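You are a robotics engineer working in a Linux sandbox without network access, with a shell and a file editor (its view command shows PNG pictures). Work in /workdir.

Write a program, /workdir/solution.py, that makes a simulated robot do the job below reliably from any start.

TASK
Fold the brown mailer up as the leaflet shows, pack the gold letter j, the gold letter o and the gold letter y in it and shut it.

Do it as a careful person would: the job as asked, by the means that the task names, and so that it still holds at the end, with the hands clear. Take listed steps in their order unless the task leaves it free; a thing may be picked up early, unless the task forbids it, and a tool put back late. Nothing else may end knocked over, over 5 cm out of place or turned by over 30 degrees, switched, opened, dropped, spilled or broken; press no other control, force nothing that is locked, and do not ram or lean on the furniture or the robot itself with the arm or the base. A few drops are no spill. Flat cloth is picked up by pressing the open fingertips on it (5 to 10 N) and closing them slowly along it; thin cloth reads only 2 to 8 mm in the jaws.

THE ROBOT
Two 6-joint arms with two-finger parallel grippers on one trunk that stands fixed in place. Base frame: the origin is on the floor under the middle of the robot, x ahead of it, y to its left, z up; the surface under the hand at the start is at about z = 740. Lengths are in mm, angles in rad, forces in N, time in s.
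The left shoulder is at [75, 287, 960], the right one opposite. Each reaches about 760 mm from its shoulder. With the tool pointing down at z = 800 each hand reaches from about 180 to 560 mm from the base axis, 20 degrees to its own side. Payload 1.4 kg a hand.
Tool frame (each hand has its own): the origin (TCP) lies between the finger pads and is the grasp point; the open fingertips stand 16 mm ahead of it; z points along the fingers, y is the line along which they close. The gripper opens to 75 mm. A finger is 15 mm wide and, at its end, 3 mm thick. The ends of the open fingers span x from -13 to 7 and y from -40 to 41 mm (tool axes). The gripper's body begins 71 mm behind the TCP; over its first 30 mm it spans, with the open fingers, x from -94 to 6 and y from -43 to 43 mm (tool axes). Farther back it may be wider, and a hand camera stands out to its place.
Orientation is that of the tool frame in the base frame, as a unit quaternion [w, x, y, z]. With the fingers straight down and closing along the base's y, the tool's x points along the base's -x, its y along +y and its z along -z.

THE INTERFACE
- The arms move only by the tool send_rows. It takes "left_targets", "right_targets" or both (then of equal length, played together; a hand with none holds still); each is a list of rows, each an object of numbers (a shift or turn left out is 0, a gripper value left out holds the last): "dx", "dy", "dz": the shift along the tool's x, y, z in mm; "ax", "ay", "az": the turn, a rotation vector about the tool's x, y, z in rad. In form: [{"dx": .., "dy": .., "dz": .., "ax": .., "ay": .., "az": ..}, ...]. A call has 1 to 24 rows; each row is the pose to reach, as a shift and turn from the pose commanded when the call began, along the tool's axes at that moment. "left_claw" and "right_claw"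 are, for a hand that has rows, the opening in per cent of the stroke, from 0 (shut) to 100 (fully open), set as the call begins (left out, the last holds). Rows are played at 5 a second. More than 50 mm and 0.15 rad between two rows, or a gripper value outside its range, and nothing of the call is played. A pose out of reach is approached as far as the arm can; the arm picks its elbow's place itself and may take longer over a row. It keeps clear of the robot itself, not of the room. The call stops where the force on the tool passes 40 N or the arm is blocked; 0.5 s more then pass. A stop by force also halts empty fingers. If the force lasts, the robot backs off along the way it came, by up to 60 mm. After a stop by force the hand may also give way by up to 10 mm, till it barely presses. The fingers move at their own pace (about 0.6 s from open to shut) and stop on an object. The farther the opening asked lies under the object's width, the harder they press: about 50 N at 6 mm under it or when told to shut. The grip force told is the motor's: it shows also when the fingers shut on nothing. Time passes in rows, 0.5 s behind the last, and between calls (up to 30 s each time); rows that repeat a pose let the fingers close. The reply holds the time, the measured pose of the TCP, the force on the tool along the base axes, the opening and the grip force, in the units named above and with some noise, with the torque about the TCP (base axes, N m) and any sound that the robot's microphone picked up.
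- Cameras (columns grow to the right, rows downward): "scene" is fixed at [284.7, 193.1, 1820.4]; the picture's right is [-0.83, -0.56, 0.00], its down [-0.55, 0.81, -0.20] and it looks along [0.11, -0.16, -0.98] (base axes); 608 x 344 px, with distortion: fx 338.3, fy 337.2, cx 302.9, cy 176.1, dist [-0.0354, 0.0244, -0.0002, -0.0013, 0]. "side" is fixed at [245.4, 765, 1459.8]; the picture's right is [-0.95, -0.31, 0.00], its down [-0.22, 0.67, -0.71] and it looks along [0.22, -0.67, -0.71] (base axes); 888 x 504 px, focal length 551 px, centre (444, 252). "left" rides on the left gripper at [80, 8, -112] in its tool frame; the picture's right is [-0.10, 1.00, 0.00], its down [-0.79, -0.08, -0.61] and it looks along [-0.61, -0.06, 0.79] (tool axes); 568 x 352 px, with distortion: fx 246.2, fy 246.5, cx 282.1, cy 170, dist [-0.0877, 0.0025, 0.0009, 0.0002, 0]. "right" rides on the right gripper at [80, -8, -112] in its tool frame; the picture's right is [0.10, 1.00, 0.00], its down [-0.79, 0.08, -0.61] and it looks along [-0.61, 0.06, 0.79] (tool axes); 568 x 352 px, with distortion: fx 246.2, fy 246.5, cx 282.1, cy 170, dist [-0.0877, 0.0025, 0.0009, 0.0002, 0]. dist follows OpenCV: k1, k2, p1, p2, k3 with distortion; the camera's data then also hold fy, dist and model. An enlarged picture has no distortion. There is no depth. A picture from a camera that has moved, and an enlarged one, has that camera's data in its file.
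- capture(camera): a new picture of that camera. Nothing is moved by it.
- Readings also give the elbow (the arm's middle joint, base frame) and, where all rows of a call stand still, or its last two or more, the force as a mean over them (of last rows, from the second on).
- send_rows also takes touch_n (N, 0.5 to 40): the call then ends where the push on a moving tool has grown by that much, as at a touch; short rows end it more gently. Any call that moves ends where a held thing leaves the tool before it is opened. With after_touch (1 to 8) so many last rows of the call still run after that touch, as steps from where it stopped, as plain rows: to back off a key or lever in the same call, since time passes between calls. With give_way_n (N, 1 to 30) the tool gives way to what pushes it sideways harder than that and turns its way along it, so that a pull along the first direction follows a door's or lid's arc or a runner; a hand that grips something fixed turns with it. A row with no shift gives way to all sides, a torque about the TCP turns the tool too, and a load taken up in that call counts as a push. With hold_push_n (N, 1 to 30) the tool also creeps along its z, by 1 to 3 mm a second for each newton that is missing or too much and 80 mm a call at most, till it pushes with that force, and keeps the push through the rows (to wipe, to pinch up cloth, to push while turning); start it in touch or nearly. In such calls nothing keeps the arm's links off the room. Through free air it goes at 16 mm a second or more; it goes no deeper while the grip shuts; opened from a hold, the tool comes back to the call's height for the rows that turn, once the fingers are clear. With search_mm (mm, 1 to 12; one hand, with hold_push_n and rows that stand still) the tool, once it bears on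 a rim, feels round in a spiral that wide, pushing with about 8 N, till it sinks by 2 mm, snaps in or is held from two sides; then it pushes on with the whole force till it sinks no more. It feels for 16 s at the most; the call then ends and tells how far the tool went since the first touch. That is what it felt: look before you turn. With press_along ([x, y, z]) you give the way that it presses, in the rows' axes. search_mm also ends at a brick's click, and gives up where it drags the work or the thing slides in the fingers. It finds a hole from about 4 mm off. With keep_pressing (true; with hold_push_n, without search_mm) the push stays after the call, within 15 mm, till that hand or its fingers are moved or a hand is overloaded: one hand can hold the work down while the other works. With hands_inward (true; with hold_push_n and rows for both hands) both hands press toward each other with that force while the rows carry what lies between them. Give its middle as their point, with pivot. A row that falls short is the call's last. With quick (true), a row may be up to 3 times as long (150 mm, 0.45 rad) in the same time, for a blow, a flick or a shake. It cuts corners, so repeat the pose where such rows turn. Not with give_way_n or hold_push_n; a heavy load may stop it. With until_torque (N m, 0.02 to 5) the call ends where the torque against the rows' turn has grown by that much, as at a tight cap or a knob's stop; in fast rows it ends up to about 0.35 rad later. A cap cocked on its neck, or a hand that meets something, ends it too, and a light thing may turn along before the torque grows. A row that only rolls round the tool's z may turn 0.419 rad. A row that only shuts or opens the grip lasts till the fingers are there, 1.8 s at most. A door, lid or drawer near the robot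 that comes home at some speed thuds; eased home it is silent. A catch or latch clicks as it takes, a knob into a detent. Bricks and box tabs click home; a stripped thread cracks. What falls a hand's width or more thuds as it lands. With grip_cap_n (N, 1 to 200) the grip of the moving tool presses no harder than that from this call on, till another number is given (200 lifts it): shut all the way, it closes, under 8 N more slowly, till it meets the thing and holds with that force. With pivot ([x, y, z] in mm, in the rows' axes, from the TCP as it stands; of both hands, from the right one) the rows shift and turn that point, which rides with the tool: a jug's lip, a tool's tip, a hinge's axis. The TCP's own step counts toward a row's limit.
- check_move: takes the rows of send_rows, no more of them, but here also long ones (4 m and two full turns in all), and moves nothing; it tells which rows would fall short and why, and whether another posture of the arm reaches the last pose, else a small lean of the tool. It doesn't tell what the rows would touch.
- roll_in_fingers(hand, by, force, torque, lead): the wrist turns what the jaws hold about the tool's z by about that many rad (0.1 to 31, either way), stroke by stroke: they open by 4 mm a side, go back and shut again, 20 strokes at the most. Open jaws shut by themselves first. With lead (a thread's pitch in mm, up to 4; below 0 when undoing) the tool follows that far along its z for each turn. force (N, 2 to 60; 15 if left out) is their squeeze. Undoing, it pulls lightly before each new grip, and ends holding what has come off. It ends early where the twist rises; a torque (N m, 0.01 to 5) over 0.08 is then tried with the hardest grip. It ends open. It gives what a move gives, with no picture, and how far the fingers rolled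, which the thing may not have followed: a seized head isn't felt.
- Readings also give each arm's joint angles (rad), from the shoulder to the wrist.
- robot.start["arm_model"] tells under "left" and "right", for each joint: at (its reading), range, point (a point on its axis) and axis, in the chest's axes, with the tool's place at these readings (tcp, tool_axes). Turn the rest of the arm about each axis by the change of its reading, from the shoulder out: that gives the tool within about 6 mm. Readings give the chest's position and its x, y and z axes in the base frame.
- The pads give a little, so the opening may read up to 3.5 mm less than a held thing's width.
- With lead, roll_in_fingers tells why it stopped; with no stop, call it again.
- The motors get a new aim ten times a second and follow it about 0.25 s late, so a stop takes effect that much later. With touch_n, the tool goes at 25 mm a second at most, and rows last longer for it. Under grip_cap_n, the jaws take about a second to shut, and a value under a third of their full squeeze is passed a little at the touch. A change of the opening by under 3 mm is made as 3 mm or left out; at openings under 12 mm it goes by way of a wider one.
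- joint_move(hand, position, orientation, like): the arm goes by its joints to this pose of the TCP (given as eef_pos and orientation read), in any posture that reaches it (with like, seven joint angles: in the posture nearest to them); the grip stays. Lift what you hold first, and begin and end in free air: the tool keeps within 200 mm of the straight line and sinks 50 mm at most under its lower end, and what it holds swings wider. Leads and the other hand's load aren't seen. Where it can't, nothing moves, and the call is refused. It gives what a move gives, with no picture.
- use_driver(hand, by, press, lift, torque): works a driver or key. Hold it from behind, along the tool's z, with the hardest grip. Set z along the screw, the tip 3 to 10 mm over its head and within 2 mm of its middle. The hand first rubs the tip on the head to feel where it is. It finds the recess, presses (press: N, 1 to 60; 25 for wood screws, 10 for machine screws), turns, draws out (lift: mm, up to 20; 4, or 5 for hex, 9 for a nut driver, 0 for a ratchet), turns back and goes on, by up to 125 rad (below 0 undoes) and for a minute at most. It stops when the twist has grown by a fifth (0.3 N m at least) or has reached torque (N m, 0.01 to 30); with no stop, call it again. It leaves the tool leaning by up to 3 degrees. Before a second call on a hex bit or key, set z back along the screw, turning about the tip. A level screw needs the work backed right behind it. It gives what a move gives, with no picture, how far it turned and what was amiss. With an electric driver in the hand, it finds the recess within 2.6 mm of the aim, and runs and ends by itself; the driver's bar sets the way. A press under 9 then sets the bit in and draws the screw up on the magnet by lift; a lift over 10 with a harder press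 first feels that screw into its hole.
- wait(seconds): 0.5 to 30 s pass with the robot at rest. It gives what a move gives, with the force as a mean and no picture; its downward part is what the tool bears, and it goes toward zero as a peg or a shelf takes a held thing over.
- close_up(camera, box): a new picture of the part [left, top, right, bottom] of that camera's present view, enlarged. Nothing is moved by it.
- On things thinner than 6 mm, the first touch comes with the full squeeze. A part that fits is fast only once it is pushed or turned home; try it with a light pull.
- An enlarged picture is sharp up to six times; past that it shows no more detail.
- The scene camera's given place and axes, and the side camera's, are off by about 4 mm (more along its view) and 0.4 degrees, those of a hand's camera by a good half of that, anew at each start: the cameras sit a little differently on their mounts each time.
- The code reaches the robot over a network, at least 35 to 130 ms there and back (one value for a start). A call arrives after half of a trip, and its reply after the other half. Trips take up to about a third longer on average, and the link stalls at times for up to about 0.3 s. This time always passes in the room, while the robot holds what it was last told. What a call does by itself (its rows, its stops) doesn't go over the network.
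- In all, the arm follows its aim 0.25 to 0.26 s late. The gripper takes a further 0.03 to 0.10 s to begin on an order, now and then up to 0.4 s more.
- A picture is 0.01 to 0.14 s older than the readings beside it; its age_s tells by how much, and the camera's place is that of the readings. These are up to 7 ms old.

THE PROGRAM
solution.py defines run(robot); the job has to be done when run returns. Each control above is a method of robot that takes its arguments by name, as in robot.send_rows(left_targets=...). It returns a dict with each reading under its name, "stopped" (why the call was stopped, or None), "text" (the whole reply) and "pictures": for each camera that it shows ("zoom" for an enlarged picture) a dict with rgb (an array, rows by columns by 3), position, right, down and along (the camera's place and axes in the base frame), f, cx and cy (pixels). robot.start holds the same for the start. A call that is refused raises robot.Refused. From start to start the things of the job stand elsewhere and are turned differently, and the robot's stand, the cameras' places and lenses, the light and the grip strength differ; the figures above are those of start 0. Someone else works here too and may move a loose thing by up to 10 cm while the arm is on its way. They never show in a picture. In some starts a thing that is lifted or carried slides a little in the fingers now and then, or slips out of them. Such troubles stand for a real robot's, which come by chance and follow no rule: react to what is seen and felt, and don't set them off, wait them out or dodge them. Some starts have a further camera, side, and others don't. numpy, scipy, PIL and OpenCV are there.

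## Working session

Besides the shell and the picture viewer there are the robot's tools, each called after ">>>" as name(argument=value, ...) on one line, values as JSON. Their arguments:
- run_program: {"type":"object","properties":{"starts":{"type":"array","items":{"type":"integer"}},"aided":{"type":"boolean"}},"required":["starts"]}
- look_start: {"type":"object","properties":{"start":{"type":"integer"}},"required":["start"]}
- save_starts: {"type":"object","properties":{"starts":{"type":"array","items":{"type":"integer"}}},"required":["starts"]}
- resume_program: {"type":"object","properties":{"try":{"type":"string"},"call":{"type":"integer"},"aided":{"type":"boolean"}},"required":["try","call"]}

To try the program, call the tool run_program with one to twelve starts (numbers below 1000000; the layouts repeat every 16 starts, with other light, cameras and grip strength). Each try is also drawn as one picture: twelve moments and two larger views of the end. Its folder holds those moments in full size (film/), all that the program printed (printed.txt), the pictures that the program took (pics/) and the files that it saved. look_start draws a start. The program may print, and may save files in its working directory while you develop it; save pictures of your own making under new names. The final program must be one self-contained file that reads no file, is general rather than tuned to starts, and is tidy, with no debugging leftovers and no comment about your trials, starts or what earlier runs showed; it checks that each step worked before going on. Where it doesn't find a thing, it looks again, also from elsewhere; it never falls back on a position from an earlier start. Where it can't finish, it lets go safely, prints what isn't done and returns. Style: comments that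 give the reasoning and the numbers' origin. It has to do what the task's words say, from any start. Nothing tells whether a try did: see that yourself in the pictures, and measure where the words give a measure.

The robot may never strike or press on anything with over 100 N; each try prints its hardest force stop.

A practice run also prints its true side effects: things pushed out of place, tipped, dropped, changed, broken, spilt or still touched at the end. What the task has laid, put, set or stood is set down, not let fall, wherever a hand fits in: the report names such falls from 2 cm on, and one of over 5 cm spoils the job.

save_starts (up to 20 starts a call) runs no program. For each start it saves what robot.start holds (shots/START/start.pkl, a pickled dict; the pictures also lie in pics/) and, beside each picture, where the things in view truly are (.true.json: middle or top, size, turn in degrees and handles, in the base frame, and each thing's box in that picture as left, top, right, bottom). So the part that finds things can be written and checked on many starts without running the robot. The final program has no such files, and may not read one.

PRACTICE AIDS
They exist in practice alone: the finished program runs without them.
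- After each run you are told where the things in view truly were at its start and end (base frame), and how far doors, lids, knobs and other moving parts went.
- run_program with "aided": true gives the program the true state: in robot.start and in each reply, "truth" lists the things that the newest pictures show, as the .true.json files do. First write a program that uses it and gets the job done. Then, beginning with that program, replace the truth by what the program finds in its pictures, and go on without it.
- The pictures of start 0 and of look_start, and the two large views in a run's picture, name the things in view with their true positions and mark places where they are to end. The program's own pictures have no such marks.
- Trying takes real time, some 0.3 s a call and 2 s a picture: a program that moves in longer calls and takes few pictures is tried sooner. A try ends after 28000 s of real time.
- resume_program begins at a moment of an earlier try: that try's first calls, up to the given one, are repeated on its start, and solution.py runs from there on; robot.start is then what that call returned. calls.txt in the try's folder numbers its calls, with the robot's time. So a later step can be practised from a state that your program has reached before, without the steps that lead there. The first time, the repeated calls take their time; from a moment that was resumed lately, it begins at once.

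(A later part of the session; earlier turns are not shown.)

```bash
cd /workdir/dev; sed -n 243,272p k8_fold.py; cat k6_work.py
```

```text
            self.note("settling %.1f" % np.degrees(np.arcsin(self.where(holder)[2, 1])), "front", "back", ("front ear", -1), ("back ear", -1))  # DEV
            here = self.where(holder)
            self.go(holder, self.bearing(holder, here, 20, apply(here, edge) - 4 * U), 30, rest=1)
        # The front wall is at its stop, 92 degrees, where the side flap would catch on it: let it back by about 4.
        self.go(holder, shifted(self.aimed(holder), -3.5 * U), 30, jaws=69, rest=2)
        self.note("both held %.0f %.1f" % (gap(self.where(holder), finger(90, 0, 0), 0), np.degrees(np.arcsin(self.where(holder)[2, 1]))), "box", "front", "back", ("front ear", -1), ("back ear", -1))  # DEV
        self.let_go(helper, 100)
        self.go(helper, shifted(self.where(helper), [0, 150, 15]), 150)
        self.note("helper off", "box", "front", "back", "lid", ("front ear", 1), ("back ear", 1))  # DEV
        check_hold(0)
        self.look("back", "front")
        self.note("  seen %.0f %.0f" % (self.angles["front"], self.angles["back"]))  # DEV
        # At under 80 degrees an ear stands 8 mm higher than the rim that is to cover it.
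        expect(min(self.angles["front"], self.angles["back"]) > 80, "a wall has sagged under the finger")
        self.angles["front"] = min(self.angles["front"], 89)      # from above, a steeper wall looks just the same

    def wall_grip(self, side):
        """The pose with the jaws deep over a side wall, leaning so that the hand keeps off the upright lid."""
        return tip_at([-18, side * 95, 22], attitude(0, 16))

    def roll_flap(self, arm):
        """One fingertip raises the outer wall and then wipes the rest of the flap over its top.  Rim and inner wall
        yield at nearly the same moment, to about 7 N at 25 mm.  Nearer, the fingertip catches in a crease;
        farther off, or sliding toward the creases, it bends the inner wall's alone.  So it goes in a widening spiral
        about the wall's top, and each step starts from where the last one has got to."""
        side, rest = arm.side, self.angles["outer", arm.side]
        top = np.array([-22, side * SIDE_V, 76.5])

        def finger(spot, opening, bank, lean=16):
            return tip_at(spot, attitude(0, lean, -side * bank), y=-side * (opening / 2 + 1.5))
from k5_letters import *  # DEV

# --------------------------------------------------------------------------
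# Motions of the hands, given in the mailer's frame.
# --------------------------------------------------------------------------

FULL_GRIP = 200        # the value that lifts a cap on the grip; under a cap, empty jaws move slowly


def parking_place(arm):
    """Beside the table, where the scene camera sees past the arm."""
    return pose([170, 540 * arm.side, 1000], attitude(50 * arm.side))


class Moving:
    """Knows where the mailer is and how it is folded, and moves the hands round it."""

    def __init__(self, robot):
        self.robot, self.hands = robot, Hands(robot)
        self.left, self.right = self.hands.left, self.hands.right
        self.box = station(400, 50, 0)     # the middle of the table, round which the mailer is first sought
        self.angles = {}                   # of the creases that have been folded
        self.note = lambda *a, **k: None  # DEV

    def go(self, arm, tools, speed=100.0, jaws=None, **options):
        """In straight lines through one pose or a list of them."""
        tools = tools if isinstance(tools, list) else [tools]
        self.hands.move(arm, [self.box @ tool for tool in tools], speed, jaws, **options)

    def where(self, arm):
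        return inv(self.box) @ arm.tool

    def aimed(self, arm):
        return inv(self.box) @ arm.aim

    def bearing(self, arm, tool, newtons, point=None, sideways=(0, 0, 0)):
        """The pose to command so that the hand stays at tool and bears down with that force, at a point or else
        at the fingertips.  sideways is a further force, as a share of that one."""
        tool = self.box @ tool
        point = apply(tool, [0, 0, FINGERTIP]) if point is None else apply(self.box, point)
        force = newtons * self.box[:3, :3] @ (np.array([0, 0, -1]) + sideways)
        return inv(self.box) @ pressed(arm.side, tool, force, point)

    def follow(self, arm, steps, speed=50.0, slack=np.zeros(3)):
        """steps: (tool, force on the work, its point, jaws).  The joints' friction and the card's stiffness are known
        only roughly, so most of what the hand falls short by is added to the next step, up to 14 mm: a few newtons."""
        for tool, force, point, jaws in steps:
            command = self.bearing(arm, tool, 1, point, force + np.array([0, 0, 1]))
            self.go(arm, shifted(command, slack), speed, jaws, rest=1)
            slack = np.clip(slack + 0.8 * (tool[:3, 3] - self.where(arm)[:3, 3]), -14, 14)
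            if jaws: self.note("follow %s" % slack.round(), "box", "lid", "tuck")  # DEV
        return slack

    def reach(self, arm, tools, speed=90):
        """Through poses in free air, closer than the joints' friction allows at one go."""
        return self.follow(arm, [(tool, np.zeros(3), None, None) for tool in tools], speed)

    def choose(self, arm, choices, plan, enough=0.15):
        """The first choice whose planned poses all leave the arm enough room, or else the one that leaves most."""
        other = self.hands.other(arm).aim
        best = (-np.inf, None)
        for choice in choices:
            room = min(min(arm.margin(self.box @ tool), wrist_clearance(self.box @ tool, other) / 150)
                       for tool in plan(choice))
            best = max(best, (room, choice), key=lambda entry: entry[0])
            if room > enough:
                break
        return best[1]

    def clearance(self, arm, tool, opening, load):
        """Distance from the hand at tool, with the points of its load, to raised panels, other hand and table."""
        other = self.hands.other(arm)
        points = apply(tool, np.r_[hand_points(opening), load])
        to_hand = cKDTree(apply(self.where(other), hand_points(other.width))).query(points)[0].min() - 6
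        return min(card_clearance(points, self.angles), to_hand, points[:, 2].min(),
                   wrist_clearance(tool, self.where(other)) + 10)

    def travel(self, arm, tool, jaws=None, load=np.zeros((0, 3)), speed=220):
        """Through free air, by the first of some ways round that keeps the hand 15 mm off everything,
        or, near the ends, no closer than it is there.  The jaws shut on leaving, or open on arrival."""
        here = self.aimed(arm)
        ends = [(end[:3, 3], self.clearance(arm, end, arm.width, load) - 3) for end in (here, tool)]

        def spare(place):
            wanted = min(15, *(room + 0.15 * np.linalg.norm(place[:3, 3] - at) for at, room in ends))
            return self.clearance(arm, place, arm.width, load) - wanted

        # Either end may be left upward, toward the arm's own side or toward the robot; short detours come first.
        detours = [(0, 0, 0), (0, 0, 40), (0, 80, 0), (0, 0, 90), (0, 100, 50), (-60, 0, 50), (0, 190, 0),
                   (-60, 130, 60), (0, 0, 150), (0, 190, 90), (-60, 260, 40), (-140, 0, 70)]
        offsets = [np.multiply(detour, [1, arm.side, 1]) for detour in detours]
        ways = []
        for i, k in sorted(itertools.product(range(len(offsets)), repeat=2), key=sum):
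            stops = [self.box @ t for t in (here, shifted(here, offsets[i]), shifted(tool, offsets[k]), tool)]
            if min(arm.margin(stop) for stop in stops[1:3]) < min(0.03, arm.margin(stops[0]), arm.margin(stops[3])):
                continue
            path = stops[:2] + arm.swing_path(*stops[1:3]) + stops[3:]
            on_the_way = [between(a, b, share) for a, b in zip(path, path[1:])
                          for share in np.linspace(0, 1, int(gap(a, b, 0) / 14) + 2)[1:]]
            ways.append((min(spare(inv(self.box) @ place) for place in on_the_way), path))
            if ways[-1][0] >= 0:
                break
        room, path = max(ways, key=lambda way: way[0])
        self.note("travel", room=room, a=ends[0][1], b=ends[1][1], tried=len(ways))  # DEV
        expect(room > -12 or not len(load), f"the {arm.hand} hand has no clear way for its load")
        shutting = jaws is not None and jaws < arm.width
        self.hands.move(arm, path[1:], speed, **({"jaws": jaws, "grip_cap_n": FULL_GRIP} if shutting else {}))
        if arm.adrift:
            self.hands.jump(arm, path[-1])
        if jaws is not None and not shutting:
            self.go(arm, tool, jaws=jaws, grip_cap_n=FULL_GRIP)

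    def park(self, *arms):
        for arm in arms:
            if gap(arm.aim, parking_place(arm)) > 40:
                self.travel(arm, inv(self.box) @ parking_place(arm))

    def lift_off(self, arm, height=90):
        """Straight up.  Where that is beyond the wrist's travel, the fingers lean away from the shoulder."""
        here = self.where(arm)
        goal, axis = up(here, height), unit(np.cross(here[:3, 3] - apply(inv(self.box), arm_root(arm.side)), [0, 0, 1]))

        def plan(lean):
            return [hinge(goal[:3, 3], axis, lean * DEG) @ goal]

        self.go(arm, [up(here, 4)] + plan(self.choose(arm, (0, 6, 12, 18, 26, 34), plan, 0.03)), 150)

    def retreat(self):
        """Ease every push, let go, and rise over the flaps, which may spring up to 160 mm, before going aside.
        The first 30 mm go slowly: walls that spring open at once would tip the mailer over."""
        for arm in (self.left, self.right):
            if gap(arm.aim, parking_place(arm)) > 40:
                with contextlib.suppress(Setback):
                    self.go(arm, self.where(arm), 60)
                    self.go(arm, self.where(arm), jaws=arm.width + 20 * (arm.width > 1), grip_cap_n=FULL_GRIP, rest=2)
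                    self.go(arm, up(self.where(arm), 30), 20)
                    self.lift_off(arm, max(200 - self.where(arm)[2, 3], 50))
        for arm in (self.left, self.right):
            try:
                self.park(arm)
            except Setback:
                self.hands.jump(arm, parking_place(arm))
```

```bash
cd /workdir/dev; cat k7_look.py; cat rl.sh; cat x23.py; cat x22.py; cat x21.py
```

```text
from k6_work import *  # DEV

# --------------------------------------------------------------------------
# Looking.  A good fit meets over 0.9 of the mailer's outline; brown furniture
# behind it or a panel at another angle takes 0.1 to 0.3 off that.  A letter in
# plain view scores over 0.8, one that is half hidden or tilted about 0.6.
# --------------------------------------------------------------------------

BOARD = TABLE + 9      # top of the board that the letters lie on


def better(fit, bolder):
    """A flap's end can stand in for the mailer's, so a fit that departs further from what was expected
    counts only where it meets clearly more of the outline."""
    return bolder if bolder.share > fit.share + 0.05 else fit


class Looking(Moving):
    """Keeps track of the mailer with the scene camera, and uses the hands' cameras from nearby."""

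    def __init__(self, robot):
        super().__init__(robot)
        self.scene_error = np.eye(4)       # from the scene camera's stated pose to its fitted one
        self.casts = {name: colour_cast(robot.start["pictures"][name], name != "scene")
                      for name in ("scene", "left", "right")}
        self.locked = set()                # panels that the tabs hold at right angles

    def scene_photo(self, points=None):
        """The whole scene, or the part with these points enlarged, with a border of 14 pixels."""
        if points is None:
            picture = self.robot.capture(camera="scene")["pictures"]["scene"]
        else:
            whole = self.robot.start["pictures"]["scene"]
            at = Photo(whole, self.scene_error @ camera_pose(whole), self.casts["scene"]).pixels(points)
            size = np.array(whole["rgb"].shape[1::-1])
            box = np.r_[np.clip(at.min(0) - 14, 0, size - 28), np.clip(at.max(0) + 14, 28, size)]
            picture = self.robot.close_up(camera="scene", box=box.tolist())["pictures"]["zoom"]
        photo = Photo(picture, self.scene_error @ camera_pose(picture), self.casts["scene"])
        for arm in (self.left, self.right):
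            photo.hide(arm_parts(arm.side, arm.read, arm.tool, arm.width))
        return photo

    def hand_photo(self, arm):
        self.hands.take(self.robot.wait(seconds=0.5))      # pictures are up to 0.14 s older than their pose
        picture = self.robot.capture(camera=arm.hand)["pictures"][arm.hand]
        photo = Photo(picture, arm.camera(picture), self.casts[arm.hand])
        photo.hide(finger_parts(arm.tool, arm.width))
        return photo

    def overviews(self):
        """Photos of the table with the arms parked: the scene camera's, and if need be each hand's from above."""
        self.park(self.left, self.right)
        yield self.scene_photo()
        for arm in (self.right, self.left):
            self.travel(arm, inv(self.box) @ pose([300, 200 * arm.side, 1010], attitude(0, 14)), jaws=75)
            photo = self.hand_photo(arm)
            self.park(arm)
            yield photo

    def fit_mailer(self, box, names=(), spreads=(ON_TABLE,)):
        """Fit to a close-up of the place box.  The named panels may be at any angle.
        The other folded ones have 6 degrees of play, or 1.5 once they are locked; a raised lid has 3."""
        angles = dict(self.angles)
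        states = (angles, {**angles, **dict.fromkeys(names, 0)})
        photo = self.scene_photo(np.concatenate([faces[0] for state in states for faces in edge_points(box, state)]))

        def fit(box):
            play = dict.fromkeys(("lid", "tuck", ("wing", 1), ("wing", -1)), 3) if angles.get("back", 0) > 45 else {}
            play.update({name: 1.5 if name in self.locked else 6 for name in angles})
            best = Fit(photo, box, angles, spreads[0], play)
            for spread in spreads[1:] * int(best.share < 0.96):
                best = better(best, Fit(photo, box, angles, spread, play))
            return best

        if names:
            box = fit(box).box
            for name in names + names[:-1]:      # twice round, since one panel may hide another
                angles[name] = panel_angle(photo, box, angles, name, range(0, 105, 4))
        return fit(box)

    def find_mailer(self, names=(), spread=ON_TABLE, turns=range(-44, 45, 4)):
        """Seek it all over the table, with one camera after the other."""
        for photo in self.overviews():
            fit = self.fit_mailer(search_mailer(photo, self.box, self.angles, 300, turns), names, [spread])
            if fit.share > 0.7:
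                return fit
        raise Unfinished("the mailer cannot be made out")

    def settle(self, fit):
        """Take the fitted place as the mailer's.  Gives how far that is from where it was thought to be."""
        before, self.box = self.box, station(*fit.box[:2, 3], heading_of(fit.box))
        self.note("look", fit=fit, before=before)  # DEV
        return gap(before, self.box)

    def with_walls(self, names):
        walls = ("back", "front", ("outer", 1), ("outer", -1))
        return names + tuple(name for name in walls if name in self.angles and name not in names)

    def look(self, *names):
        """Follow the mailer, and the named panels, with the hands where they are.  Gives how far it has moved.
        Panels are asked for only while a hand holds the mailer."""
        fit = self.fit_mailer(self.box, names, [IN_PLACE] if names else [IN_PLACE, ON_TABLE])
        if fit.share < 0.8:      # a wall or flap may stand otherwise than was thought
            fit = better(fit, self.fit_mailer(self.box, self.with_walls(names), [IN_PLACE]))
        if fit.share < 0.8:      # or someone may have moved the mailer, by up to 100 mm
            elsewhere = search_mailer(self.scene_photo(), self.box, self.angles, 130, range(-44, 45, 4))
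            fit = better(fit, self.fit_mailer(elsewhere, names))
        expect(fit.share > 0.55, "the mailer does not look as it should")
        self.angles.update({name: fit.angles[name] for name in names})
        return self.settle(fit)

    def survey(self, *names):
        """With the arms out of the way, measure the mailer's place and the angles of the named panels."""
        self.park(self.right, self.left)
        fit = self.fit_mailer(self.box, names)
        if fit.share < 0.75:
            fit = self.find_mailer(self.with_walls(names))
        self.settle(fit)
        self.angles.update({name: fit.angles[name] for name in names})
        self.note("survey", *names)  # DEV

    def approach(self, arm, tool, jaws=None):
        """To a pose near the mailer, which may have been shifted meanwhile.
        Past 30 mm, the step's plan may no longer be in reach."""
        self.travel(arm, tool, jaws)
        shift = self.look()
        expect(shift <= 30, "the mailer has been moved")
        if shift > 4:
            self.go(arm, tool)

    def calibration_views(self, arm):
        """Seven poses that show much of the blank from 265 mm, and differ as widely as can be in the joints.
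        The camera's line of sight is taken 20 degrees off the fingers, where they do not hide it."""
        photo = self.hand_photo(arm)
        edges = np.concatenate([faces[1] for faces in edge_points(self.box, {})])
        views = []
        for heading, lean, bank, u, v in itertools.product((-70, -45, -20, 5, 25), (-15, 0, 15, 30), (-15, 0, 15),
                                                           (0, 50, 100, 150), (-50, 30, 110, 190)):
            axes = attitude(heading * arm.side, lean, bank * arm.side)
            eye = apply(self.box, [u, v * arm.side, 0]) - 265 * axes @ [-0.35, 0, 0.94]
            tool = pose(eye - axes @ arm.mount[:3, 3], axes)
            # Nearer to the robot than x = 200, the beam that carries the arms hides the blank's front.
            # The 85 mm of height leave room for the errors that are not yet known.
            if eye[0] > 200 and tool[2, 3] > TABLE + 85 and arm.margin(tool) > 0.12:
                photo.camera = tool @ arm.mount
                seen = sample(photo.clear, photo.pixels(edges)).mean()
                views += [(seen, inverse(arm.side, tool)[0], tool)] * int(seen > 0.2)
        views = sorted(views, key=lambda view: -view[0])[:max(len(views) * 2 // 3, 12)]
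        chosen = views[:1]
        while 0 < len(chosen) < 7:
            chosen.append(max(views, key=lambda view: min(np.linalg.norm(view[1] - other[1]) for other in chosen)))
        return [view[2] for view in chosen]

    def calibrate(self, arm):
        """Fit the arm's errors to its camera's views of the flat blank.  Gives whether that worked: it takes
        five views, whose 30 numbers outweigh the 20 errors, and a blank that has lain still."""
        arm.sightings = []
        for tool in self.calibration_views(arm):
            with contextlib.suppress(Setback):      # a view from short of the pose serves as well
                self.travel(arm, inv(self.box) @ tool)
            photo = self.hand_photo(arm)
            guesses = (self.box, search_mailer(photo, self.box, {}, 60, range(-12, 13, 3)))
            fit = max((Fit(photo, guess, {}, IN_HAND) for guess in guesses), key=lambda fit: fit.share)
            self.note("sighting", fit=fit, arm=arm)  # DEV
            if fit.share * fit.points > 55 and fit.share > 0.8:
                arm.add_sighting(photo, self.box, fit)
        before = self.box
        self.survey()
        return len(arm.sightings) >= 5 and gap(before, self.box) < 3

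    def seen_angles(self, arm, tool, names, most):
        """The angles of the named panels, up to most degrees, by the hand's camera from tool."""
        self.travel(arm, tool, jaws=75)
        photo = self.hand_photo(arm)
        self.park(arm)
        angles = dict(self.angles)
        for name in names:
            angles[name] = panel_angle(photo, self.box, angles, name, range(0, most + 1, 2))
        fit = Fit(photo, self.box, angles, NEAR_HAND, {"lid": 3, "tuck": 3, **dict.fromkeys(names, 6)})
        self.note("angles %s %s %.2f %d" % ([angles[n] for n in names], [round(fit.angles[n]) for n in names], fit.share, fit.points), "lid", "tuck", *names)  # DEV
        return {name: fit.angles[name] for name in names}

    def find_letters(self, names):
        """The letters outside the mailer; looks from elsewhere till all of names are among them."""
        grid = level_grid(np.array([450, -50, BOARD + 12]), 480, 3)      # all that the arms can reach
        in_box = (np.abs(apply(inv(self.box), grid)[..., :2]) < [WALL_U + 5, SIDE_V + 5]).all(2)
        on_table = ~in_box & (np.abs(grid[..., 0] - 450) < 330)
        for by_hand, photo in enumerate(self.overviews()):
            gold = (sample(photo.gold, photo.pixels(grid)) > 0.5) & on_table
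            _, labels, stats, _ = cv2.connectedComponentsWithStats(cv2.dilate(gold.astype(np.uint8), np.ones((3, 3))))
            areas = stats[:, cv2.CC_STAT_AREA] * 9      # a letter with its margin covers 1500 to 3000 square mm
            spots = [np.r_[grid[labels == k].mean(0)[:2], BOARD] for k in np.argsort(np.abs(areas - 2200))[:5]
                     if 700 < areas[k] < 9000]
            views = [(photo if by_hand else self.scene_photo(level_grid(spot, 45, 45).reshape(-1, 3)), spot)
                     for spot in spots]
            found = read_letters(views, 40, 0.7)
            # A letter may have been moved off the board.  That is half as bright as the table, a shadow two thirds.
            grey, clear = (sample(layer, photo.pixels(grid)) for layer in (photo.grey, photo.clear))
            for letter in found.values():
                dark = grey < 0.62 * np.percentile(grey[on_table & (clear > 0.9)], 60)
                around = (np.abs(np.linalg.norm(grid - letter.place[:3, 3], axis=2) - 40) < 6) & (clear > 0.9)
                letter.place[2, 3] = TABLE if around.any() and dark[around].mean() <= 0.1 else BOARD
                self.note("dark %.2f" % dark[around].mean())  # DEV
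            self.note("letters", found=found)  # DEV
            if all(name in found for name in names):
                break
        return found

    def see_letter(self, arm, letter):
        """Its place by the hand's camera, which leaves out most of the arm's errors."""
        seen = search_letter(self.hand_photo(arm), letter, 24, 24)
        self.note("seen", found={"b": seen}, arm=arm)  # DEV
        return seen

    def look_inside(self):
        """The letters on the mailer's floor.  The camera is over the left wall, 290 mm up, and sees past all four."""
        self.park(self.right)
        self.approach(self.left, pose([-12, -10, 178], attitude(-90, -10)), jaws=75)
        photo = self.hand_photo(self.left)
        found = read_letters([(photo, apply(self.box, [0, v, CARD])) for v in (-50, 0, 50)], 36, 0.55)
        self.note("inside", found=found)  # DEV
        self.park(self.left)
        return found

#!/bin/bash
for d in "$@"; do echo == $d; grep -E "helper off" $d/log.txt | sed 's/.*t[0-9]* //'; grep -E " r .* phi|kept roll" $d/log.txt | sed -E 's/^[0-9]+ +r ([0-9.]+) phi (-?[0-9]+) .* w [0-9.]+ /\1@\2 /; s/.*kept (roll-?1).*/\1\n/' | tr '\n' ';' | sed 's/;;/\n/g'; grep -c "seat b0 N12" $d/log.txt; done
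from xlib import *  # DEV
class Short(DevJob):
    def roll_in(W,arm):
        if arm.side==1: return super().roll_in(arm)
        W.roll_flap(arm); W.keep('roll-1'); raise Unfinished('enough')
    def retreat(W):
        if W.stage!="build_right_wall": super().retreat()
def run(robot):
    import glob
    t=robot.start.get('time_s',0)
    if getattr(robot,'dry',0) is True: return
    for d,name,first,last in (('069_start204','crease_flaps',3,5),('069_start211','build_left_wall',4,5)):
        p=glob.glob('/workdir/runs/%s/%s_*'%(d,name))[0]; n=int(p[:-4].split('_')[-1])
        T=float([l for l in open('/workdir/runs/%s/calls.txt'%d) if l.startswith('%d '%n)][0].split()[1])
        if abs(T-t)<0.25:
            print(d,n); return dev_run(robot,p,first,last,Short)
    print('no state',t)
from xlib import *  # DEV
def run(robot):
    import glob
    t=robot.start.get('time_s',0)
    if getattr(robot,'dry',0) is True: return dev_run(robot,None,3,5)
    for d,name,first,last in (('069_start204','crease_flaps',3,5),('069_start220','crease_flaps',3,5),('069_start211','build_left_wall',4,5),('069_start200','build_left_wall',4,5),('069_start208','build_left_wall',4,5)):
        p=glob.glob('/workdir/runs/%s/%s_*'%(d,name))[0]; n=int(p[:-4].split('_')[-1])
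        T=float([l for l in open('/workdir/runs/%s/calls.txt'%d) if l.startswith('%d '%n)][0].split()[1])
        if abs(T-t)<0.25:
            print(d,n); return dev_run(robot,p,first,last)
    print('no state',t)
from xlib import *  # DEV
def run(robot):
    dev_run(robot)
```

```bash
cd /workdir; for d in runs/07[0-6]_start204 runs/07[0-6]_start220; do [ -f $d/log.txt ] && { echo == $d; grep -E "settling|both held|helper off|front up|  seen [0-9]+ [0-9]+" $d/log.txt | cut -c1-210; }; done 2>/dev/null | head -70
```

```text
== runs/070_start204
305 front up 9 r [ -3. -68.  73.] F [-2. -1. 10.] w 62.1 box[400. 191.  20.] t0 Rfe=90 F=92
323 settling 4.1 r [ -4. -69.  68.] F [-3. -1. 13.] w 62.3 Rfe=89 Rbe=89 B=88
324 settling 2.3 r [ -7. -69.  67.] F [-0. -1. 13.] w 62.0 Rfe=88 Rbe=89 B=88
325 settling 1.6 r [ -6. -69.  67.] F [ 3. -0. 13.] w 62.0 Rfe=87 Rbe=89 B=88
327 both held 12 0.6 r [ -7. -70.  68.] F [ 3.  0. 14.] w 68.8 box[395. 192.  23.] t0 Rfe=88 Rbe=88 B=88
330 helper off l [ 36. 246. 155.] F [ 0. -0. -1.] w 30.3 box[395. 192.  23.] t0 F=88 B=86 Lid=-0
331   seen 89 85 l [ 40. 247. 155.] F [ 0. -0. -1.] w 30.3 
== runs/074_start204
305 front up 10 r [ -3. -69.  73.] F [-4. -1.  9.] w 62.1 box[400. 190.  21.] t0 Rfe=89 F=92
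323 settling 3.8 r [ -5. -71.  68.] F [-3. -0. 13.] w 62.3 Rfe=89 Rbe=89 B=88
324 settling 2.5 r [ -8. -69.  67.] F [ 1. -0. 13.] w 62.0 Rfe=88 Rbe=89 B=88
325 settling 1.6 r [ -7. -70.  67.] F [ 5. -1. 13.] w 62.0 Rfe=88 Rbe=89 B=88
327 both held 14 0.3 r [ -9. -71.  68.] F [ 3. -1. 14.] w 68.9 box[397. 191.  22.] t0 Rfe=88 Rbe=88 B=88
330 helper off l [ 33. 244. 159.] F [ 0. -1. -1.] w 30.3 box[397. 191.  22.] t0 F=88 B=86 Lid=0
334   seen 88 80 l [ 38. 245. 159.] F [ 0. -1. -1.] w 30.3 
== runs/075_start204
305 front up 10 r [ -2. -69.  73.] F [-2. -1.  9.] w 62.1 box[399. 190.  21.] t0 Rfe=89 F=92
323 settling 3.8 r [ -4. -70.  68.] F [-3. -0. 14.] w 62.3 Rfe=89 Rbe=89 B=88
324 settling 2.5 r [ -5. -70.  67.] F [ 4.  1. 13.] w 62.0 Rfe=88 Rbe=89 B=88
325 settling 1.3 r [ -6. -69.  67.] F [ 3.  1. 12.] w 62.0 Rfe=88 Rbe=89 B=88
327 both held 13 0.4 r [ -8. -70.  68.] F [ 3. -0. 14.] w 68.9 box[396. 190.  22.] t0 Rfe=88 Rbe=88 B=88
330 helper off l [ 33. 245. 160.] F [ 0. -1. -0.] w 30.3 box[396. 190.  22.] t0 F=88 B=86 Lid=0
334   seen 88 81 l [ 37. 246. 160.] F [ 0. -1. -0.] w 30.3 
```

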